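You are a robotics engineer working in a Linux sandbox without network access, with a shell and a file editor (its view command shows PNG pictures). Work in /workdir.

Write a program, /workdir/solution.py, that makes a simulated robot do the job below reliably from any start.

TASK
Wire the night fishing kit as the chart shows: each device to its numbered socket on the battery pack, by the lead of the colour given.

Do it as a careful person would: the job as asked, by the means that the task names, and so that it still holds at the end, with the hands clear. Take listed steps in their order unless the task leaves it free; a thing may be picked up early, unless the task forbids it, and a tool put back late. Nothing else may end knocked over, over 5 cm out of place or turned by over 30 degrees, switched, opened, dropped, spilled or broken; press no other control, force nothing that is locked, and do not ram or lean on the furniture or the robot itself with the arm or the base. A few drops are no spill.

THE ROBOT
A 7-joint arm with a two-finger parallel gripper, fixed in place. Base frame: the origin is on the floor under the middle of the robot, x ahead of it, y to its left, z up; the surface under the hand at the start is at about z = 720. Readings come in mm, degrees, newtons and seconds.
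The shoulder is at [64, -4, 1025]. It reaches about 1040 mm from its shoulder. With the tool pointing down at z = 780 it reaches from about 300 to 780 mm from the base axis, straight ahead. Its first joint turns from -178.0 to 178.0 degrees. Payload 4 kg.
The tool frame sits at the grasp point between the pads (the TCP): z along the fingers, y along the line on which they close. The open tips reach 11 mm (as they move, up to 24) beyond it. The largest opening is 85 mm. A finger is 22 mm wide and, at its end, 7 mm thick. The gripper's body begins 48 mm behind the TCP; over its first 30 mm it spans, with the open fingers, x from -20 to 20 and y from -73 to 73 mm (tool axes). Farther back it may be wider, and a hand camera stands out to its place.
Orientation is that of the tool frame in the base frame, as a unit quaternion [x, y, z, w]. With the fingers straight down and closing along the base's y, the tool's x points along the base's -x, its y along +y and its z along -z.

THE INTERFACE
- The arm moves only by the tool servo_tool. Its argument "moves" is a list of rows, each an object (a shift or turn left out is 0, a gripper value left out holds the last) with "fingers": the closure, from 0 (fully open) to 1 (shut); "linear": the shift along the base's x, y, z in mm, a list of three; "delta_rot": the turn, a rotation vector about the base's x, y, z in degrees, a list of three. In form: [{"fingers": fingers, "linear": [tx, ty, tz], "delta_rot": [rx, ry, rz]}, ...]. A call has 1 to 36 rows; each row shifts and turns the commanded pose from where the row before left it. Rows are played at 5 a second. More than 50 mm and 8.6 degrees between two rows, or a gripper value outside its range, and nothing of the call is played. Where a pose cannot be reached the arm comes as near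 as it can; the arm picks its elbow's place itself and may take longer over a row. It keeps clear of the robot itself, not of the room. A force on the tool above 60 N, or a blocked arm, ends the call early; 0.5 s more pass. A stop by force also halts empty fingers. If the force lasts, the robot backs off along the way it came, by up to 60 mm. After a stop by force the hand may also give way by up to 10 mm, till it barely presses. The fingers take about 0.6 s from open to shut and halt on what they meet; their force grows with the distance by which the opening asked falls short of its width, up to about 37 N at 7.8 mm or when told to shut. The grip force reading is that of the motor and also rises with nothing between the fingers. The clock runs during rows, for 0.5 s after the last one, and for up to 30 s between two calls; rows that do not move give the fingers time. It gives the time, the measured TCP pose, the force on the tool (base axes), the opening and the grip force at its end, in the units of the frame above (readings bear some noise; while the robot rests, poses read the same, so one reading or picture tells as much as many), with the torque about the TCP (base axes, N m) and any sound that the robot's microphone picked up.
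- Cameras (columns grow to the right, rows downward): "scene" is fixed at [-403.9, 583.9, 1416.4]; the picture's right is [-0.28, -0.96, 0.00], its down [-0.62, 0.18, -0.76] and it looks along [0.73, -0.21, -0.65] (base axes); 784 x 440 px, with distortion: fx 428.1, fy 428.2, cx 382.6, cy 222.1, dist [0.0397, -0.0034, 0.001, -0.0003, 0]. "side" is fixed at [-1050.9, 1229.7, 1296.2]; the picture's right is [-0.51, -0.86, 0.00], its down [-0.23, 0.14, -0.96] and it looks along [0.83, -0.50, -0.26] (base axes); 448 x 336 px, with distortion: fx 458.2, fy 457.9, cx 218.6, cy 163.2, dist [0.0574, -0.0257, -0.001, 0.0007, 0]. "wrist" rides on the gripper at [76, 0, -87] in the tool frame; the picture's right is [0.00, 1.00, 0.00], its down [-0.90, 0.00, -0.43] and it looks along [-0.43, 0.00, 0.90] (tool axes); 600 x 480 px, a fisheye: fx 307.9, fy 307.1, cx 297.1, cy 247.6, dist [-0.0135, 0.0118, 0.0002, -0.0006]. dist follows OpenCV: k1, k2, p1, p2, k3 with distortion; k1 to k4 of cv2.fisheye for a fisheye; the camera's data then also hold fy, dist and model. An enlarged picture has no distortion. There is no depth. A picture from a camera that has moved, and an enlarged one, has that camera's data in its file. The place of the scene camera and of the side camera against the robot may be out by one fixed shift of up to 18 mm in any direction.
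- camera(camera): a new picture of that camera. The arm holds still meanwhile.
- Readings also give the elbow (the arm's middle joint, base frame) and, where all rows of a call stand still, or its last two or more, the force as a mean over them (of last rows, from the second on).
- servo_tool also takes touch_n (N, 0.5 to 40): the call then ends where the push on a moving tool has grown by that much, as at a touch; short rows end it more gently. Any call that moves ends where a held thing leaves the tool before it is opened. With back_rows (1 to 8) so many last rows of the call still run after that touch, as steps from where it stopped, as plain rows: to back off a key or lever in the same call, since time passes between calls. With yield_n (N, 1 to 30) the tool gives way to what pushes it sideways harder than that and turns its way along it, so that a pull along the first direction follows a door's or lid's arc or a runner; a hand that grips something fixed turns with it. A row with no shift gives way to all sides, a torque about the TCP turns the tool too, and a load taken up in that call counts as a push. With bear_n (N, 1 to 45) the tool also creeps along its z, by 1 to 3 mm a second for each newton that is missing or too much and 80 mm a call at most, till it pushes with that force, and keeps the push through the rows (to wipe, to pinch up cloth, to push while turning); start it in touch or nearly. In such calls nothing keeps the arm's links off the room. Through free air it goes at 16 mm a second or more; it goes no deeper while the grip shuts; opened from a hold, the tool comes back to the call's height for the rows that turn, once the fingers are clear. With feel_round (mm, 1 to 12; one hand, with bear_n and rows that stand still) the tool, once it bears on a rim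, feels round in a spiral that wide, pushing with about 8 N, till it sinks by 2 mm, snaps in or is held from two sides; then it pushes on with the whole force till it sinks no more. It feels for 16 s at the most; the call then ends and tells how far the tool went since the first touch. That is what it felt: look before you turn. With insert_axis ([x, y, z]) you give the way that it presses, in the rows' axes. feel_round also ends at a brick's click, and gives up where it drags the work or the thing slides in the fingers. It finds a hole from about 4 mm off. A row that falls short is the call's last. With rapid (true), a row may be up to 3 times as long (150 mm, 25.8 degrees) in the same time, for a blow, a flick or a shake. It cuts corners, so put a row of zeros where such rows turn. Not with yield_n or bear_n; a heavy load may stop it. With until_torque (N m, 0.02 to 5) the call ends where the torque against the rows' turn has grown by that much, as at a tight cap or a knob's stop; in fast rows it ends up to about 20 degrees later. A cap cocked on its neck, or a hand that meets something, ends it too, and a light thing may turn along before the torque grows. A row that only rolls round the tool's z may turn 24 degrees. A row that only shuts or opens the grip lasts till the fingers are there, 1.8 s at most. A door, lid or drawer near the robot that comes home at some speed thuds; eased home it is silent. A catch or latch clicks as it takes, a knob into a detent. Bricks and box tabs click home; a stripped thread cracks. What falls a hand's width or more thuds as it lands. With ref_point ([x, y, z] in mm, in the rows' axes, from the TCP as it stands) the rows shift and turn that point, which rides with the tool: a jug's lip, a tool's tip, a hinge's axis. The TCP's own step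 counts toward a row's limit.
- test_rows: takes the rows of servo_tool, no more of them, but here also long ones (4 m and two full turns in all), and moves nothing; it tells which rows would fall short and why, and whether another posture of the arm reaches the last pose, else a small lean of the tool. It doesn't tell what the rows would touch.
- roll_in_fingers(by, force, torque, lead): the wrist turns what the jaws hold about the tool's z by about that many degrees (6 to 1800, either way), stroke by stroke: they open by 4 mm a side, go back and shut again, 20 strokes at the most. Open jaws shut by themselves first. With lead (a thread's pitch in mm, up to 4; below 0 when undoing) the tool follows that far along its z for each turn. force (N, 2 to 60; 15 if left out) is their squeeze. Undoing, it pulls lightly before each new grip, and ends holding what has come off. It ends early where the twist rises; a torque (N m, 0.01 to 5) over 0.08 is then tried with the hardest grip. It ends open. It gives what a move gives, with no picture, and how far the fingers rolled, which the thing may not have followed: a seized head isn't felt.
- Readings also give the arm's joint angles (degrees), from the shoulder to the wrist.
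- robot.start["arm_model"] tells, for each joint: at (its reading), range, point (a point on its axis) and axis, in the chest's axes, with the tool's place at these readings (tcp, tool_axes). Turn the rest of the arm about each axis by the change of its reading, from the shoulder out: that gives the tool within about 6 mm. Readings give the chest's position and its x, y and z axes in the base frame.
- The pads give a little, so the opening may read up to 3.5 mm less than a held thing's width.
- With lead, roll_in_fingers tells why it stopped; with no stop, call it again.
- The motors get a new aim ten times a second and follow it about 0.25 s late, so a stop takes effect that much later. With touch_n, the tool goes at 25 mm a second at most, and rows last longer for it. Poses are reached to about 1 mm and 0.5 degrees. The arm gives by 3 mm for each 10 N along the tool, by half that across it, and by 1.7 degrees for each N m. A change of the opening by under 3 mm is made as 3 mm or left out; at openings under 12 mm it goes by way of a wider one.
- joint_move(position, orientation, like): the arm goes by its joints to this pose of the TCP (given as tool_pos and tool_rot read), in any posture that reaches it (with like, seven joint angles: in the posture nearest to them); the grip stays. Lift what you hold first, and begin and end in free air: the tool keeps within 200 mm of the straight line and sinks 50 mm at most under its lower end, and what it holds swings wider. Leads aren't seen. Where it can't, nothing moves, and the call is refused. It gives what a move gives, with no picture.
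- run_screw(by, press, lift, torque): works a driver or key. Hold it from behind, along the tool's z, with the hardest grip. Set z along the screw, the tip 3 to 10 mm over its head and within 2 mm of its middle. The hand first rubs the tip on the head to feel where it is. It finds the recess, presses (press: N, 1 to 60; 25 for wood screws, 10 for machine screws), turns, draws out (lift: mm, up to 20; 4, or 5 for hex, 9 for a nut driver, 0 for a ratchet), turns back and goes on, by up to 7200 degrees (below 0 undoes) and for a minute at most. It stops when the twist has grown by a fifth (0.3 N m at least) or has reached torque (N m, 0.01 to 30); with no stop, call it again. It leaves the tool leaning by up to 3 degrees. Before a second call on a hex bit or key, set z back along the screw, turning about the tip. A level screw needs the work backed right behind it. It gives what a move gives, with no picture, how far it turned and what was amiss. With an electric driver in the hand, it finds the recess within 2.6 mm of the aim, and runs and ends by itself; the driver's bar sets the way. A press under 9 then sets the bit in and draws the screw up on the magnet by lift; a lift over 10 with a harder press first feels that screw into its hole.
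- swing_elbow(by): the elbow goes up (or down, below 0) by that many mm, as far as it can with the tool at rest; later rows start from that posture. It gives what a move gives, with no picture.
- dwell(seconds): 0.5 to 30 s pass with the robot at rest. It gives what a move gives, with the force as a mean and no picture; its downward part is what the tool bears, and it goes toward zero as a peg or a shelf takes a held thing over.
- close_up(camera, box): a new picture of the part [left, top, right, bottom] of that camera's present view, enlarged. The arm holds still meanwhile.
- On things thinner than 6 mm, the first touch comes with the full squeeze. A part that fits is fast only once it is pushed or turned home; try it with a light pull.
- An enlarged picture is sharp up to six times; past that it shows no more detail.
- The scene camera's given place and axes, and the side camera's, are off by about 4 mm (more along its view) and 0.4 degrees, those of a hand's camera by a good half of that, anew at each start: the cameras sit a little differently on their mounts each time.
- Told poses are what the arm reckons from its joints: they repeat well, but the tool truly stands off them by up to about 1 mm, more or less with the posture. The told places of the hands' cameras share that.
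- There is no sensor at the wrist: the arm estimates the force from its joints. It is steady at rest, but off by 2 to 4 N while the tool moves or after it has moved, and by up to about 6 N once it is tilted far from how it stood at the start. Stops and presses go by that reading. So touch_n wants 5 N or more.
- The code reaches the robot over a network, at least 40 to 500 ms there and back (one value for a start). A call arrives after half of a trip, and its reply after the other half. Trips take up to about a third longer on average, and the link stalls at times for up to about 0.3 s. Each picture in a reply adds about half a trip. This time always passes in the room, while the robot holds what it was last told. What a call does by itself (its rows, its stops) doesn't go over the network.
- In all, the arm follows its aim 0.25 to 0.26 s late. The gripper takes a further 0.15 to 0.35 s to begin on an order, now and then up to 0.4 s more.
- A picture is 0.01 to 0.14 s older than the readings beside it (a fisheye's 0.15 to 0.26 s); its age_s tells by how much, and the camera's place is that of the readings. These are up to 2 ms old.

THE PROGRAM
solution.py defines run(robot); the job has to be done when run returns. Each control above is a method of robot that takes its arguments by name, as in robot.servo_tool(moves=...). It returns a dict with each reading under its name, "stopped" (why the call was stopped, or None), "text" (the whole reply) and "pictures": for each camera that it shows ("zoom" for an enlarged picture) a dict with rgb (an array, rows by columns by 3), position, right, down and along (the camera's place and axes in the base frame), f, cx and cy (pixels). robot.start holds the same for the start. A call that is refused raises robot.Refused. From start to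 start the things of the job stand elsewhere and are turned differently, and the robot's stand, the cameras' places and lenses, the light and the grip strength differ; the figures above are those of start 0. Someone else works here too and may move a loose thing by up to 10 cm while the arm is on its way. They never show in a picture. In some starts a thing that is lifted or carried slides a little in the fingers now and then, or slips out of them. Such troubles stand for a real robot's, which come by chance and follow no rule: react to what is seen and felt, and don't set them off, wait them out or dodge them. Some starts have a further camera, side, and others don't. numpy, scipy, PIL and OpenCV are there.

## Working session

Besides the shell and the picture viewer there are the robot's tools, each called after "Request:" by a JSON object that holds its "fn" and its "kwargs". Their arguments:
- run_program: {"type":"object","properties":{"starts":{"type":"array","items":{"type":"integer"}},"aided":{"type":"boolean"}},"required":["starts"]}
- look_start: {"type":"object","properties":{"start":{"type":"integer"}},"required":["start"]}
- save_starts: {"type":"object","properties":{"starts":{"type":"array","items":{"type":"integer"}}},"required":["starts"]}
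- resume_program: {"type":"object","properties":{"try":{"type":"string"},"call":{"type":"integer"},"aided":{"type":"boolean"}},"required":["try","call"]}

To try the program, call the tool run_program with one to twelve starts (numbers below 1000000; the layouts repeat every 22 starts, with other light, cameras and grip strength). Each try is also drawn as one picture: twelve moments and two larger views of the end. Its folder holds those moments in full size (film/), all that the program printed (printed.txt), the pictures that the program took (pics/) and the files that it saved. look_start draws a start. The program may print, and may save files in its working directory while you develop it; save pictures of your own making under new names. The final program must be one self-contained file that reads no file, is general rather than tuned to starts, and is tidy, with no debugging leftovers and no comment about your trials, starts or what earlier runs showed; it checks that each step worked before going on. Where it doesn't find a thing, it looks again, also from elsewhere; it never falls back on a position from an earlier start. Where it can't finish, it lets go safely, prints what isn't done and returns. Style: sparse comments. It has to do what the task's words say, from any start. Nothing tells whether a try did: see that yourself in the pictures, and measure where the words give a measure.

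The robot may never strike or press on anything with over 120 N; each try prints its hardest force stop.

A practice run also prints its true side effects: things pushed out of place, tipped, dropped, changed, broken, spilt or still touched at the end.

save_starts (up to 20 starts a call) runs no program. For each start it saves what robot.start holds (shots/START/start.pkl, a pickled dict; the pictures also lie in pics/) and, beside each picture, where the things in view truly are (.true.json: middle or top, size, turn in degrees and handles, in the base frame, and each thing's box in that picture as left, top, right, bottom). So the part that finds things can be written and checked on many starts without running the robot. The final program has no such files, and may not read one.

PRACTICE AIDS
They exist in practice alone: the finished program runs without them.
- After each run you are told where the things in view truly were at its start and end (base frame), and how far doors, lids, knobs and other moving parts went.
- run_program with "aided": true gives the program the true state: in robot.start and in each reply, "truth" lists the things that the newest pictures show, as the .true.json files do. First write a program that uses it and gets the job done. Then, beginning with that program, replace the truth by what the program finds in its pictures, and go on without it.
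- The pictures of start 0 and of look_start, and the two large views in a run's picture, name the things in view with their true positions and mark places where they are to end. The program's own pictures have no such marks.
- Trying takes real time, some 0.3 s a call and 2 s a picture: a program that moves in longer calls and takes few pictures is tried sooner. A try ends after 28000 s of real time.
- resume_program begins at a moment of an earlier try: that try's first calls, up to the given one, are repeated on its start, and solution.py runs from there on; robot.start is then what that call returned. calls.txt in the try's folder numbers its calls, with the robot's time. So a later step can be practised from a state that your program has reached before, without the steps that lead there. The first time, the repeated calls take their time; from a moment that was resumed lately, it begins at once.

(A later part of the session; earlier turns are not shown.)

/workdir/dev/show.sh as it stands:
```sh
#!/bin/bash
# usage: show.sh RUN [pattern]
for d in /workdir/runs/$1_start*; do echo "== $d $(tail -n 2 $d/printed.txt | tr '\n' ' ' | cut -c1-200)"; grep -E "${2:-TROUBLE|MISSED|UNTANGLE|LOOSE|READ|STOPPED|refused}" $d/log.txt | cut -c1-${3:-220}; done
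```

Request:
{"fn": "run_program", "kwargs": {"starts": [1012,1013,1014,1015,1016,1017,1019,1021,1023,1025,1028,1030]}}

```text
start 1012: the program ran to its end; ended at 738 s after 348 calls; force stops 0; side effects: none; picture: runs/022_start1012/film.png
truly, at the start (base frame, mm): blue lead middle [246.0, 354.0, 723.0]; blue plug middle [306.0, 468.0, 726.0], turned -61.0 degrees; blue plug middle [375.0, 340.0, 726.0], turned -60.0 degrees; red lead middle [456.0, 95.0, 723.0]; red plug middle [436.0, 223.0, 726.0], turned -25.0 degrees; red plug middle [567.0, 162.0, 726.0], turned -25.0 degrees; green lead middle [14.0, 506.0, 723.0]; green plug middle [-1.0, 634.0, 726.0], turned -28.0 degrees; green plug middle [127.0, 568.0, 726.0], turned -27.0 degrees; white lead middle [342.0, 254.0, 724.0]; white plug middle [358.0, 382.0, 726.0], turned -42.0 degrees; white plug middle [467.0, 286.0, 726.0], turned -42.0 degrees
truly, at the end (base frame, mm): blue lead middle [202.0, 530.0, 751.0]; blue plug middle [174.0, 683.0, 770.0], turned -45.0 degrees; blue plug middle [356.0, 500.0, 770.0], turned -45.0 degrees; red lead middle [271.0, 456.0, 744.0]; red plug middle [253.0, 604.0, 770.0], turned -45.0 degrees; red plug middle [418.0, 438.0, 770.0], turned -45.0 degrees; green lead middle [345.0, 383.0, 744.0]; green plug middle [325.0, 531.0, 771.0], turned -45.0 degrees; green plug middle [488.0, 368.0, 770.0], turned -45.0 degrees; white lead middle [415.0, 319.0, 743.0]; white plug middle [387.0, 469.0, 770.0], turned -45.0 degrees; white plug middle [566.0, 291.0, 770.0], turned -45.0 degrees; scrap tray middle [134.0, 898.0, 732.0], turned -45.0 degrees; brass gear middle [42.0, 990.0, 729.0], turned -45.0 degrees; rusty gear middle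 [-177.0, 771.0, 729.0], turned -45.0 degrees
All four leads are plugged in as the chart shows.
t 737.5 {'red': 0, 'green': 0, 'blue': 1, 'white': 0}

start 1013: the program ran to its end; ended at 630 s after 330 calls; force stops 0; side effects: none; picture: runs/022_start1013/film.png
truly, at the start (base frame, mm): blue lead middle [427.0, 299.0, 723.0]; blue plug middle [522.0, 387.0, 726.0], turned -81.0 degrees; blue plug middle [544.0, 245.0, 726.0], turned -81.0 degrees; red lead middle [340.0, -94.0, 723.0]; red plug middle [452.0, -29.0, 726.0], turned -94.0 degrees; red plug middle [442.0, -173.0, 726.0], turned -94.0 degrees; green lead middle [371.0, 416.0, 724.0]; green plug middle [496.0, 445.0, 726.0], turned -111.0 degrees; green plug middle [445.0, 310.0, 727.0], turned -112.0 degrees; white lead middle [433.0, 116.0, 723.0]; white plug middle [552.0, 165.0, 726.0], turned -102.0 degrees; white plug middle [523.0, 24.0, 726.0], turned -102.0 degrees
truly, at the end (base frame, mm): blue lead middle [519.0, 336.0, 744.0]; blue plug middle [606.0, 460.0, 770.0], turned -90.0 degrees; blue plug middle [606.0, 203.0, 770.0], turned -93.0 degrees; red lead middle [513.0, 231.0, 747.0]; red plug middle [606.0, 348.0, 770.0], turned -90.0 degrees; red plug middle [606.0, 114.0, 770.0], turned -90.0 degrees; green lead middle [510.0, 138.0, 758.0]; green plug middle [606.0, 15.0, 770.0], turned -90.0 degrees; green plug middle [606.0, 246.0, 770.0], turned 90.0 degrees; white lead middle [518.0, 31.0, 746.0]; white plug middle [606.0, 158.0, 770.0], turned -90.0 degrees; white plug middle [606.0, -95.0, 770.0], turned -90.0 degrees; scrap tray middle [730.0, 640.0, 732.0], turned -90.0 degrees; rusty gear middle [420.0, 770.0, 729.0], turned -90.0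 degrees; brass gear middle [730.0, 770.0, 729.0], turned -90.0 degrees; wiring chart middle [899.0, 196.0, 853.0], turned -92.0 degrees
All four leads are plugged in as the chart shows.
t 630.1 {'red': 0, 'green': 1, 'blue': 0, 'white': 0}

start 1014: the program ran to its end; ended at 688 s after 337 calls; force stops 1, the hardest at 60 N; side effects: none; picture: runs/022_start1014/film.png
truly, at the start (base frame, mm): blue lead middle [357.0, 395.0, 723.0]; blue plug middle [371.0, 523.0, 726.0], turned -40.0 degrees; blue plug middle [484.0, 428.0, 726.0], turned -43.0 degrees; red lead middle [511.0, 111.0, 723.0]; red plug middle [490.0, 238.0, 726.0], turned -24.0 degrees; red plug middle [621.0, 178.0, 726.0], turned -24.0 degrees; green lead middle [138.0, 614.0, 723.0]; green plug middle [109.0, 739.0, 726.0], turned -21.0 degrees; green plug middle [243.0, 688.0, 726.0], turned -21.0 degrees; white lead middle [433.0, 350.0, 724.0]; white plug middle [464.0, 476.0, 726.0], turned -48.0 degrees; white plug middle [560.0, 368.0, 726.0], turned -48.0 degrees
truly, at the end (base frame, mm): blue lead middle [309.0, 567.0, 746.0]; blue plug middle [280.0, 718.0, 770.0], turned -44.0 degrees; blue plug middle [462.0, 536.0, 770.0], turned -45.0 degrees; red lead middle [376.0, 491.0, 747.0]; red plug middle [359.0, 639.0, 770.0], turned -45.0 degrees; red plug middle [524.0, 474.0, 770.0], turned -45.0 degrees; green lead middle [446.0, 419.0, 750.0]; green plug middle [431.0, 567.0, 770.0], turned -45.0 degrees; green plug middle [594.0, 404.0, 770.0], turned -45.0 degrees; white lead middle [521.0, 352.0, 747.0]; white plug middle [493.0, 505.0, 770.0], turned -45.0 degrees; white plug middle [672.0, 326.0, 770.0], turned -45.0 degrees; scrap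 tray middle [240.0, 933.0, 732.0], turned -45.0 degrees; rusty gear middle [-71.0, 806.0, 729.0], turned -45.0 degrees; brass gear middle [148.0, 1025.0, 729.0], turned -45.0 degrees
All four leads are plugged in as the chart shows.
t 688.1 {'red': 0, 'green': 1, 'blue': 0, 'white': 0}

start 1015: the program ran to its end; ended at 766 s after 354 calls; force stops 0; side effects: none; picture: runs/022_start1015/film.png
truly, at the start (base frame, mm): blue lead middle [150.0, 484.0, 724.0]; blue plug middle [188.0, 608.0, 726.0], turned -50.0 degrees; blue plug middle [278.0, 495.0, 727.0], turned -50.0 degrees; red lead middle [417.0, 268.0, 723.0]; red plug middle [378.0, 391.0, 726.0], turned -16.0 degrees; red plug middle [517.0, 350.0, 726.0], turned -16.0 degrees; green lead middle [127.0, 557.0, 724.0]; green plug middle [128.0, 686.0, 726.0], turned -34.0 degrees; green plug middle [247.0, 605.0, 726.0], turned -34.0 degrees; white lead middle [273.0, 451.0, 723.0]; white plug middle [305.0, 576.0, 726.0], turned -48.0 degrees; white plug middle [401.0, 468.0, 726.0], turned -48.0 degrees
truly, at the end (base frame, mm): blue lead middle [203.0, 604.0, 744.0]; blue plug middle [174.0, 753.0, 770.0], turned -45.0 degrees; blue plug middle [355.0, 571.0, 770.0], turned -45.0 degrees; red lead middle [269.0, 526.0, 747.0]; red plug middle [253.0, 674.0, 770.0], turned -45.0 degrees; red plug middle [418.0, 509.0, 770.0], turned -45.0 degrees; green lead middle [340.0, 455.0, 747.0]; green plug middle [325.0, 602.0, 770.0], turned -45.0 degrees; green plug middle [488.0, 439.0, 770.0], turned -45.0 degrees; white lead middle [418.0, 388.0, 742.0]; white plug middle [387.0, 540.0, 770.0], turned -45.0 degrees; white plug middle [566.0, 361.0, 770.0],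 turned -45.0 degrees; wiring chart middle [582.0, 766.0, 853.0], turned -45.0 degrees
All four leads are plugged in as the chart shows.
t 765.8 {'red': 2, 'green': 0, 'blue': 0, 'white': 0}

start 1016: the program ran to its end; ended at 662 s after 333 calls; force stops 0; side effects: none; picture: runs/022_start1016/film.png
truly, at the start (base frame, mm): blue lead middle [199.0, 405.0, 723.0]; blue plug middle [240.0, 528.0, 726.0], turned -52.0 degrees; blue plug middle [328.0, 414.0, 726.0], turned -52.0 degrees; red lead middle [355.0, 123.0, 723.0]; red plug middle [403.0, 243.0, 727.0], turned -54.0 degrees; red plug middle [484.0, 124.0, 726.0], turned -56.0 degrees; green lead middle [82.0, 586.0, 723.0]; green plug middle [129.0, 706.0, 726.0], turned -55.0 degrees; green plug middle [211.0, 588.0, 726.0], turned -55.0 degrees; white lead middle [362.0, 268.0, 723.0]; white plug middle [393.0, 393.0, 726.0], turned -48.0 degrees; white plug middle [490.0, 287.0, 726.0], turned -48.0 degrees
truly, at the end (base frame, mm): blue lead middle [239.0, 496.0, 744.0]; blue plug middle [209.0, 647.0, 770.0], turned -45.0 degrees; blue plug middle [391.0, 465.0, 770.0], turned -45.0 degrees; red lead middle [305.0, 420.0, 745.0]; red plug middle [288.0, 568.0, 770.0], turned -45.0 degrees; red plug middle [453.0, 403.0, 769.0], turned -45.0 degrees; green lead middle [377.0, 350.0, 744.0]; green plug middle [360.0, 496.0, 770.0], turned -45.0 degrees; green plug middle [524.0, 333.0, 770.0], turned -45.0 degrees; white lead middle [446.0, 286.0, 743.0]; white plug middle [423.0, 434.0, 770.0], turned -45.0 degrees; white plug middle [600.0, 256.0, 770.0], turned -49.0 degrees; wiring chart middle [613.0, 652.0, 853.0], turned -46.0 degrees
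All four leads are plugged in as the chart shows.
t 661.7 {'red': 1, 'green': 0, 'blue': 0, 'white': 0}

start 1017: the program ran to its end; ended at 688 s after 336 calls; force stops 0; side effects: none; picture: runs/022_start1017/film.png
truly, at the start (base frame, mm): blue lead middle [304.0, 386.0, 724.0]; blue plug middle [313.0, 517.0, 726.0], turned -37.0 degrees; blue plug middle [425.0, 426.0, 726.0], turned -38.0 degrees; red lead middle [439.0, 209.0, 723.0]; red plug middle [536.0, 293.0, 726.0], turned -87.0 degrees; red plug middle [554.0, 148.0, 726.0], turned -83.0 degrees; green lead middle [49.0, 575.0, 723.0]; green plug middle [78.0, 700.0, 726.0], turned -47.0 degrees; green plug middle [176.0, 595.0, 726.0], turned -47.0 degrees; white lead middle [340.0, 317.0, 723.0]; white plug middle [361.0, 443.0, 726.0], turned -39.0 degrees; white plug middle [467.0, 348.0, 726.0], turned -48.0 degrees
truly, at the end (base frame, mm): blue lead middle [240.0, 567.0, 744.0]; blue plug middle [209.0, 718.0, 770.0], turned -45.0 degrees; blue plug middle [391.0, 536.0, 770.0], turned -45.0 degrees; red lead middle [306.0, 503.0, 747.0]; red plug middle [288.0, 639.0, 771.0], turned -45.0 degrees; red plug middle [454.0, 474.0, 770.0], turned -45.0 degrees; green lead middle [376.0, 420.0, 746.0]; green plug middle [360.0, 567.0, 770.0], turned -45.0 degrees; green plug middle [523.0, 404.0, 770.0], turned -46.0 degrees; white lead middle [446.0, 358.0, 743.0]; white plug middle [423.0, 505.0, 770.0], turned -45.0 degrees; white plug middle [601.0, 326.0, 770.0], turned -47.0 degrees
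All four leads are plugged in as the chart shows.
t 688.3 {'red': 1, 'green': 0, 'blue': 0, 'white': 0}

start 1019: the program ran to its end; ended at 867 s after 409 calls; force stops 0; side effects: none; picture: runs/022_start1019/film.png
truly, at the start (base frame, mm): blue lead middle [351.0, 167.0, 723.0]; blue plug middle [469.0, 221.0, 726.0], turned -99.0 degrees; blue plug middle [445.0, 79.0, 726.0], turned -99.0 degrees; red lead middle [309.0, -178.0, 723.0]; red plug middle [435.0, -148.0, 726.0], turned -110.0 degrees; red plug middle [385.0, -283.0, 726.0], turned -110.0 degrees; green lead middle [440.0, 482.0, 723.0]; green plug middle [569.0, 482.0, 726.0], turned -124.0 degrees; green plug middle [488.0, 363.0, 726.0], turned -124.0 degrees; white lead middle [330.0, 94.0, 724.0]; white plug middle [453.0, 134.0, 726.0], turned -106.0 degrees; white plug middle [413.0, -5.0, 726.0], turned -106.0 degrees
truly, at the end (base frame, mm): blue lead middle [482.0, 216.0, 778.0]; blue plug middle [556.0, 360.0, 770.0], turned -144.0 degrees; blue plug middle [554.0, 102.0, 770.0], turned -90.0 degrees; red lead middle [470.0, 117.0, 755.0]; red plug middle [556.0, 248.0, 770.0], turned -89.0 degrees; red plug middle [556.0, 14.0, 770.0], turned -90.0 degrees; green lead middle [461.0, 31.0, 751.0]; green plug middle [556.0, 146.0, 770.0], turned -90.0 degrees; green plug middle [555.0, -85.0, 769.0], turned -90.0 degrees; white lead middle [468.0, -68.0, 745.0]; white plug middle [556.0, 58.0, 770.0], turned -90.0 degrees; white plug middle [556.0, -195.0, 770.0], turned -90.0 degrees; wiring chart middle [853.0, 56.0, 853.0], turned -89.0 degrees
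All four leads are plugged in as the chart shows.
t 867.2 {'red': 0, 'green': 3, 'blue': 1, 'white': 0}

start 1021: the program ran to its end; ended at 759 s after 342 calls; force stops 0; side effects: none; picture: runs/022_start1021/film.png
truly, at the start (base frame, mm): blue lead middle [393.0, 98.0, 723.0]; blue plug middle [501.0, 170.0, 726.0], turned -90.0 degrees; blue plug middle [501.0, 26.0, 726.0], turned -90.0 degrees; red lead middle [391.0, -327.0, 723.0]; red plug middle [446.0, -210.0, 726.0], turned -59.0 degrees; red plug middle [520.0, -333.0, 726.0], turned -59.0 degrees; green lead middle [347.0, 360.0, 723.0]; green plug middle [470.0, 398.0, 726.0], turned -107.0 degrees; green plug middle [428.0, 260.0, 726.0], turned -107.0 degrees; white lead middle [350.0, 17.0, 724.0]; white plug middle [452.0, 97.0, 726.0], turned -86.0 degrees; white plug middle [461.0, -47.0, 726.0], turned -86.0 degrees
truly, at the end (base frame, mm): blue lead middle [469.0, 182.0, 745.0]; blue plug middle [556.0, 310.0, 770.0], turned -90.0 degrees; blue plug middle [556.0, 52.0, 770.0], turned -90.0 degrees; red lead middle [463.0, 81.0, 748.0]; red plug middle [556.0, 198.0, 770.0], turned -90.0 degrees; red plug middle [556.0, -36.0, 770.0], turned -90.0 degrees; green lead middle [463.0, -16.0, 743.0]; green plug middle [556.0, 96.0, 770.0], turned -90.0 degrees; green plug middle [556.0, -135.0, 770.0], turned -91.0 degrees; white lead middle [470.0, -119.0, 743.0]; white plug middle [555.0, 8.0, 770.0], turned -89.0 degrees; white plug middle [555.0, -245.0, 770.0], turned -89.0 degrees
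All four leads are plugged in as the chart shows.
t 758.5 {'red': 1, 'green': 0, 'blue': 0, 'white': 0}

start 1023: the program ran to its end; ended at 644 s after 324 calls; force stops 0; side effects: none; picture: runs/022_start1023/film.png
truly, at the start (base frame, mm): blue lead middle [290.0, 395.0, 723.0]; blue plug middle [355.0, 507.0, 726.0], turned -64.0 degrees; blue plug middle [417.0, 377.0, 726.0], turned -64.0 degrees; red lead middle [452.0, 243.0, 724.0]; red plug middle [500.0, 364.0, 726.0], turned -54.0 degrees; red plug middle [580.0, 244.0, 726.0], turned -56.0 degrees; green lead middle [151.0, 511.0, 723.0]; green plug middle [104.0, 631.0, 726.0], turned -13.0 degrees; green plug middle [244.0, 600.0, 726.0], turned -13.0 degrees; white lead middle [468.0, 301.0, 723.0]; white plug middle [495.0, 428.0, 726.0], turned -45.0 degrees; white plug middle [595.0, 325.0, 726.0], turned -46.0 degrees
truly, at the end (base frame, mm): blue lead middle [309.0, 565.0, 748.0]; blue plug middle [280.0, 718.0, 770.0], turned -45.0 degrees; blue plug middle [462.0, 536.0, 770.0], turned -45.0 degrees; red lead middle [376.0, 491.0, 745.0]; red plug middle [359.0, 639.0, 770.0], turned -45.0 degrees; red plug middle [525.0, 473.0, 770.0], turned -44.0 degrees; green lead middle [447.0, 420.0, 745.0]; green plug middle [431.0, 567.0, 770.0], turned -45.0 degrees; green plug middle [594.0, 404.0, 770.0], turned -45.0 degrees; white lead middle [520.0, 354.0, 746.0]; white plug middle [493.0, 505.0, 770.0], turned -45.0 degrees; white plug middle [672.0, 326.0, 770.0], turned -46.0 degrees; wiring chart middle [679.0, 731.0, 853.0], turned -44.0 degrees
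All four leads are plugged in as the chart shows.
t 644.0 {'red': 0, 'green': 0, 'blue': 0, 'white': 0}

start 1025: the program ran to its end; ended at 612 s after 313 calls; force stops 0; side effects: none; picture: runs/022_start1025/film.png
truly, at the start (base frame, mm): blue lead middle [447.0, 337.0, 723.0]; blue plug middle [568.0, 383.0, 726.0], turned -103.0 degrees; blue plug middle [536.0, 242.0, 726.0], turned -103.0 degrees; red lead middle [461.0, 13.0, 724.0]; red plug middle [572.0, 76.0, 726.0], turned -94.0 degrees; red plug middle [564.0, -68.0, 726.0], turned -96.0 degrees; green lead middle [435.0, 508.0, 723.0]; green plug middle [564.0, 517.0, 726.0], turned -120.0 degrees; green plug middle [491.0, 392.0, 726.0], turned -120.0 degrees; white lead middle [458.0, 61.0, 723.0]; white plug middle [569.0, 133.0, 726.0], turned -90.0 degrees; white plug middle [561.0, -11.0, 726.0], turned -91.0 degrees
truly, at the end (base frame, mm): blue lead middle [519.0, 331.0, 747.0]; blue plug middle [606.0, 460.0, 770.0], turned -90.0 degrees; blue plug middle [606.0, 202.0, 770.0], turned -90.0 degrees; red lead middle [513.0, 231.0, 747.0]; red plug middle [606.0, 348.0, 770.0], turned -90.0 degrees; red plug middle [606.0, 114.0, 770.0], turned -90.0 degrees; green lead middle [512.0, 130.0, 749.0]; green plug middle [606.0, 246.0, 770.0], turned -90.0 degrees; green plug middle [606.0, 15.0, 770.0], turned -90.0 degrees; white lead middle [518.0, 31.0, 747.0]; white plug middle [606.0, 158.0, 770.0], turned -90.0 degrees; white plug middle [606.0, -95.0, 770.0], turned -90.0 degrees; scrap tray middle [730.0, 640.0, 732.0], turned -90.0 degrees; brass gear middle [730.0, 770.0, 729.0], turned -90.0 degrees; rusty gear middle [420.0, 770.0, 729.0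], turned -90.0 degrees; wiring chart middle [899.0, 204.0, 853.0], turned -90.0 degrees
All four leads are plugged in as the chart shows.
t 611.7 {'red': 0, 'green': 0, 'blue': 0, 'white': 0}

start 1028: the program ran to its end; ended at 668 s after 336 calls; force stops 0; side effects: none; picture: runs/022_start1028/film.png
truly, at the start (base frame, mm): blue lead middle [373.0, 151.0, 723.0]; blue plug middle [480.0, 222.0, 726.0], turned -90.0 degrees; blue plug middle [480.0, 78.0, 726.0], turned -90.0 degrees; red lead middle [334.0, -87.0, 723.0]; red plug middle [452.0, -34.0, 726.0], turned -100.0 degrees; red plug middle [427.0, -176.0, 726.0], turned -100.0 degrees; green lead middle [320.0, 306.0, 723.0]; green plug middle [443.0, 347.0, 726.0], turned -105.0 degrees; green plug middle [404.0, 208.0, 727.0], turned -106.0 degrees; white lead middle [397.0, 126.0, 724.0]; white plug middle [516.0, 178.0, 726.0], turned -101.0 degrees; white plug middle [490.0, 36.0, 726.0], turned -101.0 degrees
truly, at the end (base frame, mm): blue lead middle [468.0, 231.0, 748.0]; blue plug middle [556.0, 360.0, 770.0], turned -90.0 degrees; blue plug middle [556.0, 102.0, 769.0], turned -90.0 degrees; red lead middle [464.0, 131.0, 744.0]; red plug middle [556.0, 248.0, 770.0], turned -90.0 degrees; red plug middle [556.0, 14.0, 770.0], turned -90.0 degrees; green lead middle [464.0, 30.0, 744.0]; green plug middle [556.0, 145.0, 770.0], turned -89.0 degrees; green plug middle [556.0, -85.0, 770.0], turned -90.0 degrees; white lead middle [467.0, -69.0, 744.0]; white plug middle [556.0, 58.0, 770.0], turned -90.0 degrees; white plug middle [555.0, -195.0, 769.0], turned -90.0 degrees
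All four leads are plugged in as the chart shows.
t 667.9 {'red': 1, 'green': 0, 'blue': 0, 'white': 0}

start 1030: the program ran to its end; ended at 667 s after 341 calls; force stops 0; side effects: none; picture: runs/022_start1030/film.png
truly, at the start (base frame, mm): blue lead middle [127.0, 473.0, 723.0]; blue plug middle [133.0, 602.0, 726.0], turned -36.0 degrees; blue plug middle [249.0, 516.0, 726.0], turned -36.0 degrees; red lead middle [328.0, 192.0, 723.0]; red plug middle [323.0, 321.0, 727.0], turned -31.0 degrees; red plug middle [445.0, 246.0, 726.0], turned -32.0 degrees; green lead middle [-57.0, 665.0, 723.0]; green plug middle [18.0, 770.0, 726.0], turned -70.0 degrees; green plug middle [69.0, 635.0, 726.0], turned -70.0 degrees; white lead middle [261.0, 341.0, 723.0]; white plug middle [330.0, 450.0, 726.0], turned -66.0 degrees; white plug middle [388.0, 319.0, 726.0], turned -66.0 degrees
truly, at the end (base frame, mm): blue lead middle [168.0, 566.0, 747.0]; blue plug middle [138.0, 718.0, 770.0], turned -45.0 degrees; blue plug middle [320.0, 536.0, 770.0], turned -45.0 degrees; red lead middle [234.0, 490.0, 747.0]; red plug middle [217.0, 639.0, 770.0], turned -45.0 degrees; red plug middle [383.0, 474.0, 770.0], turned -45.0 degrees; green lead middle [306.0, 420.0, 746.0]; green plug middle [290.0, 567.0, 770.0], turned -45.0 degrees; green plug middle [453.0, 404.0, 770.0], turned -45.0 degrees; white lead middle [381.0, 351.0, 744.0]; white plug middle [352.0, 504.0, 770.0], turned -42.0 degrees; white plug middle [531.0, 326.0, 770.0], turned -45.0 degrees; wiring chart middle [571.0, 704.0, 853.0], turned -45.0 degrees
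All four leads are plugged in as the chart shows.
t 666.6 {'red': 1, 'green': 0, 'blue': 0, 'white': 0}
```

```bash
cd /workdir; bash dev/show.sh 022 'TROUBLE|MISSED|UNTANGLE|LOOSE|READ|STOPPED|CAUGHT|FELL|refused' 120; grep -h margin runs/022*/log.txt | paste - - - - - -
```

```text
== /workdir/runs/022_start1012 All four leads are plugged in as the chart shows. t 737.5 {'red': 0, 'green': 0, 'blue': 1, 'white': 0} 
  MISSED
  CAUGHT 0.02
  CAUGHT 0.02
  FELL SHORT [ 0.7  0.1 -0.7] 0.25 [3.0, 52.6, -42.5, 92.3, -132.6, -42.0, -19.6] []
UNTANGLE blue [  17.4 -137.5  726.5] grip [ -65.1 -168.2  744.6] -68.72 -> [-163.3 -237.   744.6] 10
  FELL SHORT [-0.4  0.3 -1. ] 0.31 [14.6, 51.2, -42.6, 95.6, -129.6, -42.2, -35.3] []
  FELL SHORT [-0.2  1.   0. ] 0.45 [36.3, 58.1, -58.7, 110.9, -114.0, -43.3, -1.9] []
== /workdir/runs/022_start1013 All four leads are plugged in as the chart shows. t 630.1 {'red': 0, 'green': 1, 'blue': 0, 'white': 0} 
  FELL SHORT [-0.  -0.6  0.8] 0.64 [25.1, 56.8, -33.4, 82.2, -133.0, -47.5, -67.8] []
UNTANGLE green [-191.9 -102.9  726.5] grip [-188.6 -150.7  744.6] 9.39 -> [-280.4 -228.   744.6] 10
== /workdir/runs/022_start1014 All four leads are plugged in as the chart shows. t 688.1 {'red': 0, 'green': 1, 'blue': 0, 'white': 0} 
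  CAUGHT 0.02
UNTANGLE green [-283.5  -61.4  726.5] grip [-243.5 -139.8  744.6] 24.15 -> [-312.1 -238.2  744.6] 10
== /workdir/runs/022_start1015 All four leads are plugged in as the chart shows. t 765.8 {'red': 2, 'green': 0, 'blue': 0, 'white': 0} 
UNTANGLE red [ 123.5 -126.2  726.5] grip [ 146.8 -168.2  744.6] 25.13 -> [ 273.6 -227.5  744.6] 10
UNTANGLE red [ 146.1 -120.7  726.5] grip [   5.6 -165.8  744.6] 92.45 -> [-168.3 -212.2  744.6] 10
  FELL SHORT [ 0.7 -0.7 -0.1] 0.35 [34.6, 60.2, -54.5, 95.7, -122.3, -56.6, 26.6] []
== /workdir/runs/022_start1016 All four leads are plugged in as the chart shows. t 661.7 {'red': 1, 'green': 0, 'blue': 0, 'white': 0} 
  CAUGHT 0.01
  CAUGHT 0.02
UNTANGLE red [227.6 -98.2 726.5] grip [ 180.4 -160.3  744.6] -34.58 -> [  17.5 -236.8  744.6] 10
== /workdir/runs/022_start1017 All four leads are plugged in as the chart shows. t 688.3 {'red': 1, 'green': 0, 'blue': 0, 'white': 0} 
UNTANGLE red [ 104.2 -103.9  726.5] grip [   4.9 -167.2  744.6] -62.75 -> [-168.9 -213.7  744.6] 10
== /workdir/runs/022_start1019 All four leads are plugged in as the chart shows. t 867.2 {'red': 0, 'green': 3, 'blue': 1, 'white': 0} 
  CAUGHT 0.01
  CAUGHT 0.01
  CAUGHT 0.02
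  CAUGHT 0.02
  STOPPED stopped in row 17: the force on the tool changed by as much as was asked; the commanded pose now lies on the r
TROUBLE the lead caught on something
  STOPPED stopped in row 14: the force on the tool changed by as much as was asked; the commanded pose now lies on the r
TROUBLE the plug is hemmed in
UNTANGLE green None grip [ -54.4 -140.7  744.6] 61.13 -> [ 101.4 -230.7  744.6] 10
TROUBLE the blue lead cannot be got hold of
== /workdir/runs/022_start1021 All four leads are plugged in as the chart shows. t 758.5 {'red': 1, 'green': 0, 'blue': 0, 'white': 0} 
jump refused 0
UNTANGLE red [  85.6 -154.2  726.5] grip [  -6.8 -162.   744.6] -61.71 -> [-110.7 -222.1  744.6] 10
== /workdir/runs/022_start1023 All four leads are plugged in as the chart shows. t 644.0 {'red': 0, 'green': 0, 'blue': 0, 'white': 0} 
  MISSED
== /workdir/runs/022_start1025 All four leads are plugged in as the chart shows. t 611.7 {'red': 0, 'green': 0, 'blue': 0, 'white': 0} 
== /workdir/runs/022_start1028 All four leads are plugged in as the chart shows. t 667.9 {'red': 1, 'green': 0, 'blue': 0, 'white': 0} 
  CAUGHT 0.1
UNTANGLE red [  88.1 -150.5  726.5] grip [  34.3 -171.6  744.6] -61.5 -> [ -42.5 -235.7  744.6] 10
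== /workdir/runs/022_start1030 All four leads are plugged in as the chart shows. t 666.6 {'red': 1, 'green': 0, 'blue': 0, 'white': 0} 
  MISSED
UNTANGLE red [ 179.5 -116.3  726.5] grip [ 177.3 -154.2  744.6] -5.84 -> [ 234.6 -236.1  744.6] 10
margin 0.96 0.75	margin 0.92 1.61	margin 0.96 0.77	margin 0.93 1.6	margin 0.98 0.79	margin 0.96 1.65
margin 0.98 0.79	margin 0.98 1.66	margin 0.98 0.78	margin 0.94 1.62	margin 0.99 0.76	margin 0.88 1.61
margin 0.99 0.78	margin 0.94 1.64	margin 0.99 0.79	margin 0.02 0.83	margin 0.99 0.81	margin 0.91 1.65
margin 0.98 0.81	margin 0.93 1.62	margin 0.98 0.76	margin 0.96 1.59	margin 0.99 0.77	margin 0.96 1.66
```

```bash
cd /workdir; ls; ls dev; wc -l dev/p*.py solution.py; cat dev/build.py
```

```text
dev
log.txt
pics
runs
shots
solution.py
start0
v
build.py
ed.py
geo.py
mont.py
off.py
p1_vision.py
p2_plugs.py
p3_arm.py
p4_job.py
pics.py
show.sh
t1.py
t10.py
t11.py
t12.py
t13.py
t14.py
t15.py
t16.py
t17.py
t18.py
t2.py
t3.py
t4.py
t5.py
t6.py
t7.py
t8.py
t9.py
x1.py
x2.py
x3.py
x4.py
   365 dev/p1_vision.py
   228 dev/p2_plugs.py
   128 dev/p3_arm.py
   662 dev/p4_job.py
     7 dev/pics.py
  1380 solution.py
  2770 total
import sys,re
final='final' in sys.argv
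last=[a for a in sys.argv[1:] if a.endswith('.py')] or ['dev/p4_job.py']
text=''
for f in ['dev/p1_vision.py','dev/p2_plugs.py','dev/p3_arm.py']+last:
    s=open(f).read(); s=re.sub(r'^from p\d_\w+ import \*\n','',s)
    text+=s
if final: text=''.join(l for l in text.splitlines(True) if not l.rstrip().endswith('# DEV'))
text=re.sub(r'\n{4,}','\n\n\n',text)
open('solution.py','w').write(text); compile(text,'solution.py','exec'); print(len(text.splitlines()),'lines')
```

```bash
cd /workdir; cat dev/p1_vision.py
```

```text
"""Wire the night fishing kit as its chart shows.

Lengths are in mm and angles in degrees. The board's frame has u along the row of
sockets (to the right, seen from the front), n into the sockets and z up.
"""
import itertools
from dataclasses import dataclass
from functools import cached_property

import cv2
import numpy as np
from scipy.spatial.transform import Rotation

UP = np.array([0.0, 0.0, 1.0])
BENCH = 720.0
BENCH_TINT = np.array([-0.67, 0.05, 4.8])
COLOURS = ("red", "green", "blue", "white")
PRIMARIES = {"red": (0, 0.2, 0.8), "green": (1, 0.0, 0.5), "blue": (2, 0.46, 0.68)}

BOARD_LENGTH = 690.0
BOARD_LIP = 12.0
BOARD_TOP = BENCH + 12.0
CHART_LEAN = 27.0

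HALF_BODY = 14.0
HALF_WIDTH = 6.5
ROUNDING = 2.0
BARREL = 10.0
RELIEF = 10.0
RELIEF_RADII = (4.7, 2.9)
CABLE_RADIUS = 2.25
CABLE = 360.0
LYING = BENCH + HALF_WIDTH
PACE = 2.0

FULL_OPENING = 85.0
WRIST_MIDDLE = 20.0
ELBOW_RANGE = (142.0, 16.0)
LEAST_LEAN = 6.0
FINGERTIP = 24.0
UNFLIPPED = [15, -30, 120, 70, 20, 90]
HALF_FLIPPED = [15, -30, 120, -110, -25, -70]
FLIPPED = [30, -35, 90, -160, -70, -35]
PAD_HALF = 11.0
PAD_EDGES = (((11.0, 43.9, -20.0), (11.0, 43.9, 5.0)),
             ((7.0, 42.6, 10.0), (-7.0, 42.6, 10.0)),
             ((-11.0, 42.6, 5.0), (-11.0, 42.6, -15.0)))

ABOVE_KIT = BENCH + 235.0
CARRYING = BENCH + 80.0
HOVER = 60.0
TOW_LINE = -210.0
HANGING = 150.0
BOW = 155.0
PRESS = 27.0
LEANS = ((0, 10, 0), (0, 22, 30), (0, 0, 100), (0, -15, 110), (180, 10, 120), (180, -10, 130))
MOST_PULLS = 3
MOST_MOVES = 50


LOG = []  # DEV
def log(*words):  # DEV
    if not LOG: LOG.append(open("log.txt", "w")); np.set_printoptions(precision=1, suppress=True, linewidth=250)  # DEV
    print(*[round(float(w), 2) if isinstance(w, (float, np.floating)) else w for w in words], file=LOG[0], flush=True)  # DEV
class Trouble(Exception):
    """A step did not work out."""


class HemmedIn(Trouble):
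    """There is no room for the fingers."""


def unit(v):
    v = np.asarray(v, float)
    return v / (np.linalg.norm(v, axis=-1, keepdims=True) + 1e-12)


def heading(yaw):
    return np.array([np.cos(np.radians(yaw)), np.sin(np.radians(yaw)), 0.0])


def yaw_of(v):
    return np.degrees(np.arctan2(v[1], v[0]))


def wrap(angle):
    return (angle + 180.0) % 360.0 - 180.0


def grid(origin, across, down, xs, ys):
    x, y = np.meshgrid(xs, ys)
    return origin + x[..., None] * across + y[..., None] * down


def ramp(x, low, high):
    return np.clip((x - low) / (high - low), 0.0, 1.0)


def peaks(score, least, apart, most=20):
    score, found = score.copy(), []
    while len(found) < most:
        row, col = np.unravel_index(score.argmax(), score.shape)
        if score[row, col] < least:
            break
        found.append((row, col))
        cv2.circle(score, (int(col), int(row)), int(apart), -1.0, -1)
    return found


def vertex(before, at, after):
    return np.clip(0.5 * (before - after) / np.minimum(before - 2 * at + after, -1e-9), -0.5, 0.5)


@dataclass
class Board:
    origin: np.ndarray
    yaw: float

    @cached_property
    def n(self):
        return heading(self.yaw)

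    @cached_property
    def u(self):
        return heading(self.yaw - 90.0)

    def world(self, u, n, z):
        return self.origin + u * self.u + n * self.n + z * UP

    def local(self, points):
        return (np.asarray(points) - self.origin) @ np.array([self.u, self.n, UP]).T


class View:
    """A picture together with its camera."""

    def __init__(self, picture, shift=0.0):
        self.rgb = np.asarray(picture["rgb"], np.float32)
        self.position = np.asarray(picture["position"], float) + shift
        self.axes = np.array([picture["right"], picture["down"], picture["along"]], float)
        self.focal = np.array([picture["f"], picture.get("fy", picture["f"])])
        self.centre = np.array([picture["cx"], picture["cy"]])
        self.dist = picture.get("dist")
        self.fisheye = self.dist is not None and picture.get("model") == "fisheye"
        self.maps = {}

    def project(self, points):
        x, y, z = np.moveaxis((np.asarray(points) - self.position) @ self.axes.T, -1, 0)
        k = self.dist
        if self.fisheye:
            r = np.hypot(x, y) + 1e-9
            t = np.arctan2(r, z)
            scale = t * np.polyval([k[3], k[2], k[1], k[0], 1.0], t * t) / r
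            x, y = x * scale, y * scale
        else:
            x, y = x / np.maximum(z, 1.0), y / np.maximum(z, 1.0)
            if k is not None:
                rr = np.minimum(x * x + y * y, 4.0)
                scale = np.polyval([k[4], k[1], k[0], 1.0], rr)
                x, y = (x * scale + 2 * k[2] * x * y + k[3] * (rr + 2 * x * x),
                        y * scale + 2 * k[3] * x * y + k[2] * (rr + 2 * y * y))
        return np.clip(np.stack([x, y], -1) * self.focal + self.centre, -9999, 9999)

    def pixels_per_mm(self, point):
        ends = self.project([point, point + unit(np.cross(point - self.position, self.axes[1]))])
        return np.linalg.norm(ends[1] - ends[0])

    def inside(self, pixels):
        return np.all((pixels > 1) & (pixels < np.array(self.rgb.shape[1::-1]) - 2), -1)

    def pick(self, image, pixels):
        return cv2.remap(image, pixels.astype(np.float32), None, cv2.INTER_LINEAR)

    def sample(self, image, points):
        return self.pick(image, self.project(points))

    @cached_property
    def grey(self):
        return self.rgb.mean(-1)

    @cached_property
    def tint(self):
        """Warmth, greenness and brightness in logs, and the same for the blue bench."""
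        log = np.log(self.rgb + 8.0)
        tint = np.stack([log[..., 0] - log[..., 2],
                         log[..., 1] - (log[..., 0] + log[..., 2]) / 2, log.mean(-1)], -1)
        few = tint[::3, ::3].reshape(-1, 3)
        bluish = few[(few[:, 0] < -0.45) & (few[:, 0] > -1.05) & (abs(few[:, 1]) < 0.2) & (few[:, 2] > 4.0)]
        if len(bluish) < 0.05 * len(few):
            return tint, BENCH_TINT
        return tint, np.median(bluish[bluish[:, 2] >= np.percentile(bluish[:, 2], 40)], 0)

    def map(self, kind):
        """How much each pixel looks like a lead's colour, the bench or wood, from 0 to 1."""
        if kind not in self.maps:
            tint, bench = self.tint
            warm, green, bright = np.moveaxis(tint - bench, -1, 0)
            if kind in PRIMARIES:
                channel, low, high = PRIMARIES[kind]
                others = np.delete(self.rgb, channel, -1).max(-1)
                m = ramp(np.log((self.rgb[..., channel] + 8) / (others + 8)), low, high)
            elif kind == "white":
                m = (ramp(abs(tint[..., 0] + 0.08), 0.36, 0.18) * ramp(abs(tint[..., 1]), 0.15, 0.08)
                     * ramp(tint[..., 2] - min(bench[2], BENCH_TINT[2]), -0.15, 0.2))
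            elif kind == "wood":
                m = (ramp(warm, 0.7, 0.85) * ramp(warm, 1.9, 1.6)
                     * ramp(bright, -0.6, -0.3) * ramp(green, -0.12, -0.04))
            else:
                m = ramp(abs(warm), 0.4, 0.25) * ramp(abs(green), 0.2, 0.1) * ramp(bright, -1.2, -0.8)
            self.maps[kind] = m.astype(np.float32)
        return self.maps[kind]


def find_board(views, yaws, step):
    """The middle of the long wooden edge that has bench in front of it."""
    reach = np.arange(-700.0, 700.0, step)
    depth = np.arange(300.0, 950.0, step)
    best = (0.0, None)
    for yaw in yaws:
        points = grid(UP * (BENCH + 8), heading(yaw - 90), heading(yaw), reach, depth)
        edge = 0.0
        for view in views:
            pixels = view.project(points)
            bench = cv2.blur(view.pick(view.map("bench"), pixels), (1, int(24 / step)))
            wood = cv2.blur(view.pick(view.map("wood"), pixels), (1, int(12 / step)))
            edge = np.maximum(edge, np.roll(bench, int(22 / step), 0) * wood)
        score = cv2.blur(edge, (int(BOARD_LENGTH / step), 1), borderType=cv2.BORDER_CONSTANT)
        row, col = np.unravel_index(score.argmax(), score.shape)
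        if score[row, col] > best[0]:
            best = (score[row, col], Board(points[row, col] * [1, 1, 0] + heading(yaw) * (BOARD_LIP - 4), yaw))
    return best


def find_rings(view, centre, board, half_width, half_height, least, step=0.3):
    """The sockets' printed rings, as points on the upright plane through centre."""
    span = np.arange(-9.0, 9.01, step)
    radius = np.hypot(*np.meshgrid(span, span))
    pattern = (np.exp(-((radius - 3.65) / 0.7) ** 2) + np.exp(-((radius - 8.5) / 0.8) ** 2)
               + 0.2 * (radius > 3.3))
    disc = (radius <= 9.0).astype(np.float32)
    pattern = (pattern - pattern[disc > 0].mean()) * disc
    pattern = (pattern / np.linalg.norm(pattern)).astype(np.float32)
    points = grid(centre, board.u, UP, np.arange(-half_width, half_width, step),
                  np.arange(-half_height, half_height, step))
    pixels = view.project(points)
    face = view.pick(view.grey, pixels)
    total, squares = cv2.filter2D(face, -1, disc), cv2.filter2D(face * face, -1, disc)
    spread = np.sqrt(np.maximum(squares - total * total / disc.sum(), 0) + 16 * disc.sum())
    score = cv2.filter2D(face, -1, pattern) / spread
    whole = cv2.erode(view.inside(pixels).astype(np.uint8), disc.astype(np.uint8),
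                      borderType=cv2.BORDER_CONSTANT, borderValue=0)
    rings = []
    for row, col in peaks(score * whole, least, 15 / step):
        right, up = vertex(*score[row, col - 1:col + 2]), vertex(*score[row - 1:row + 2, col])
        rings.append(points[row, col] + step * (right * board.u + up * UP))
    return rings


def locate_sockets(views, board):
    """Triangulates the rings, which lie in one upright plane. Gives its frame and the sockets."""
    middle = board.world(0, 0, BENCH + 50)
    groups = []
    for view in views:
        for ring in find_rings(view, middle, board, 400, 30, 0.5):
            near = [g for g in groups if np.linalg.norm(g[0][0] - ring) < 18]
            if near:
                near[0].append((ring, view))
            else:
                groups.append([(ring, view)])
    crossings = []
    for group in (g for g in groups if len(g) > 1):
        rays = [unit(ring - view.position) for ring, view in group]
        across = [np.eye(3) - np.outer(ray, ray) for ray in rays]
        crossings.append(np.linalg.solve(sum(across), sum(a @ g[1].position for a, g in zip(across, group))))
    if len(crossings) < 4:
        return board, []
    u, n, z = board.local(crossings).T
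    slope, offset = np.polyfit(u, n, 1)
    board = Board(board.world(0, offset, 0), board.yaw + np.degrees(np.arctan(slope)))
    sockets = []
    for group in groups:
        hits = [view.position + (ring - view.position) * board.local(view.position)[1]
                / ((view.position - ring) @ board.n) for ring, view in group]
        sockets.append(np.mean(hits, 0))
    sockets = sorted((s for s in sockets if abs(s[2] - np.median(z)) < 4), key=lambda s: s @ board.u)
    return board, sockets


def lettering(patch):
    """The print in a grey patch, cut out and brought to one size; None if there is none."""
    if patch.size == 0:
        return None
    ink = abs(patch - np.median(patch))
    ink = np.maximum(ink - np.percentile(ink, 10, axis=1, keepdims=True), 0)
    ink /= np.percentile(ink, 97) + 1e-6
    count, _, stats, _ = cv2.connectedComponentsWithStats((ink > 0.5).astype(np.uint8))
    height, width = patch.shape
    boxes = [(x, y, x + w, y + h) for x, y, w, h, _ in stats[1:count]
             if x > 0 and y > 0 and x + w < width and y + h < height and h > 0.2 * height]
    if not boxes:
        return None
    (left, top, _, _), (_, _, right, bottom) = np.min(boxes, 0), np.max(boxes, 0)
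    word = cv2.resize(np.minimum(ink[top:bottom, left:right], 1), (128, 24), interpolation=cv2.INTER_AREA)
    word = cv2.GaussianBlur(word, (0, 0), 1.5)
    return unit((word - word.mean()).ravel())


def read_chart(view, board):
    """The chart's rows, from the top: the number's picture, the lead's colour, the device name's picture."""
    slope = UP * np.cos(np.radians(CHART_LEAN)) + board.n * np.sin(np.radians(CHART_LEAN))
    steps = np.arange(-260.0, 260.0, 0.5)
    sheet = view.sample(view.rgb, grid(board.world(0, 280, BENCH + 140), board.u, -slope, steps, steps))
    grey = sheet.mean(-1)
    bars = {}
    for colour, channel in (("red", 0), ("green", 1), ("blue", 2)):
        strong = sheet[..., channel] > 1.45 * np.delete(sheet, channel, -1).max(-1) + 10
        count, _, stats, centres = cv2.connectedComponentsWithStats(strong.astype(np.uint8))
        flat = [i for i in range(1, count) if 200 < stats[i, 2] < 600 and 8 < stats[i, 4] / stats[i, 2] < 36]
        if not flat:
            raise Trouble(f"no {colour} line is seen on the chart")
        i = max(flat, key=lambda i: stats[i, 4])
        bars[colour] = (centres[i, 1], stats[i, 0], stats[i, 0] + stats[i, 2])
    heights = sorted(bar[0] for bar in bars.values())
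    pitch = np.diff(heights).min()
    _, left, right = np.median(list(bars.values()), 0)

    def cell(y, start, end, half):
        x0, x1 = (int(left + t * (right - left)) for t in (start, end))
        return grey[max(int(y - half * pitch), 0):int(y + half * pitch), max(x0, 0):x1]

    gaps = [(a + b) / 2 for a, b in zip(heights, heights[1:]) if b - a > 1.5 * pitch]
    ends = [heights[0] - pitch, heights[-1] + pitch]
    bars["white"] = (max(gaps or ends, key=lambda y: np.median(cell(y, 0.1, 0.9, 0.1))
                         - np.median(cell(y, -0.25, -0.03, 0.3))),)
    rows = sorted((bar[0] - 0.22 * pitch, colour) for colour, bar in bars.items())
    return [(lettering(cell(y, -0.24, -0.03, 0.52)), colour, lettering(cell(y, 1.02, 1.765, 0.38)))
            for y, colour in rows]


def label_above(socket, views, board, half_width):
    view = min(views, key=lambda v: abs((v.position - socket) @ board.u))
    points = grid(socket, board.u, UP, np.arange(-half_width, half_width, 0.3), np.arange(35.0, 10.5, -0.3))
    return lettering(view.sample(view.grey, points))


def pair_up(printed, labels):
    """For each of the chart's words, the index of the label that reads the same."""
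    if any(word is None for word in printed + labels):
        raise Trouble("a word on the chart or the board could not be made out")
    likeness = np.array(printed) @ np.array(labels).T
    rows = np.arange(len(printed))
    ranked = sorted(itertools.permutations(rows), key=lambda order: -likeness[rows, order].sum())
    log("margin", likeness[rows, ranked[0]].min(), likeness[rows, ranked[0]].sum() - likeness[rows, ranked[1]].sum())  # DEV
    if likeness[rows, ranked[0]].sum() - likeness[rows, ranked[1]].sum() < 0.15:
        raise Trouble("the chart's words do not match the labels clearly")
    return ranked[0]


def wiring(chart, sockets, views, board):
    """For each lead's colour, its socket on the battery pack and the one on its device."""
    first = min(range(len(sockets) - 3), key=lambda i: np.linalg.norm(sockets[i + 3] - sockets[i]))
    pack, devices = sockets[first:first + 4], sockets[:first] + sockets[first + 4:]
    numbers = pair_up([row[0] for row in chart], [label_above(s, views, board, 16) for s in pack])
    names = pair_up([row[2] for row in chart], [label_above(s, views, board, 47) for s in devices])
    return {row[1]: [pack[i], devices[j]] for row, i, j in zip(chart, numbers, names)}
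```

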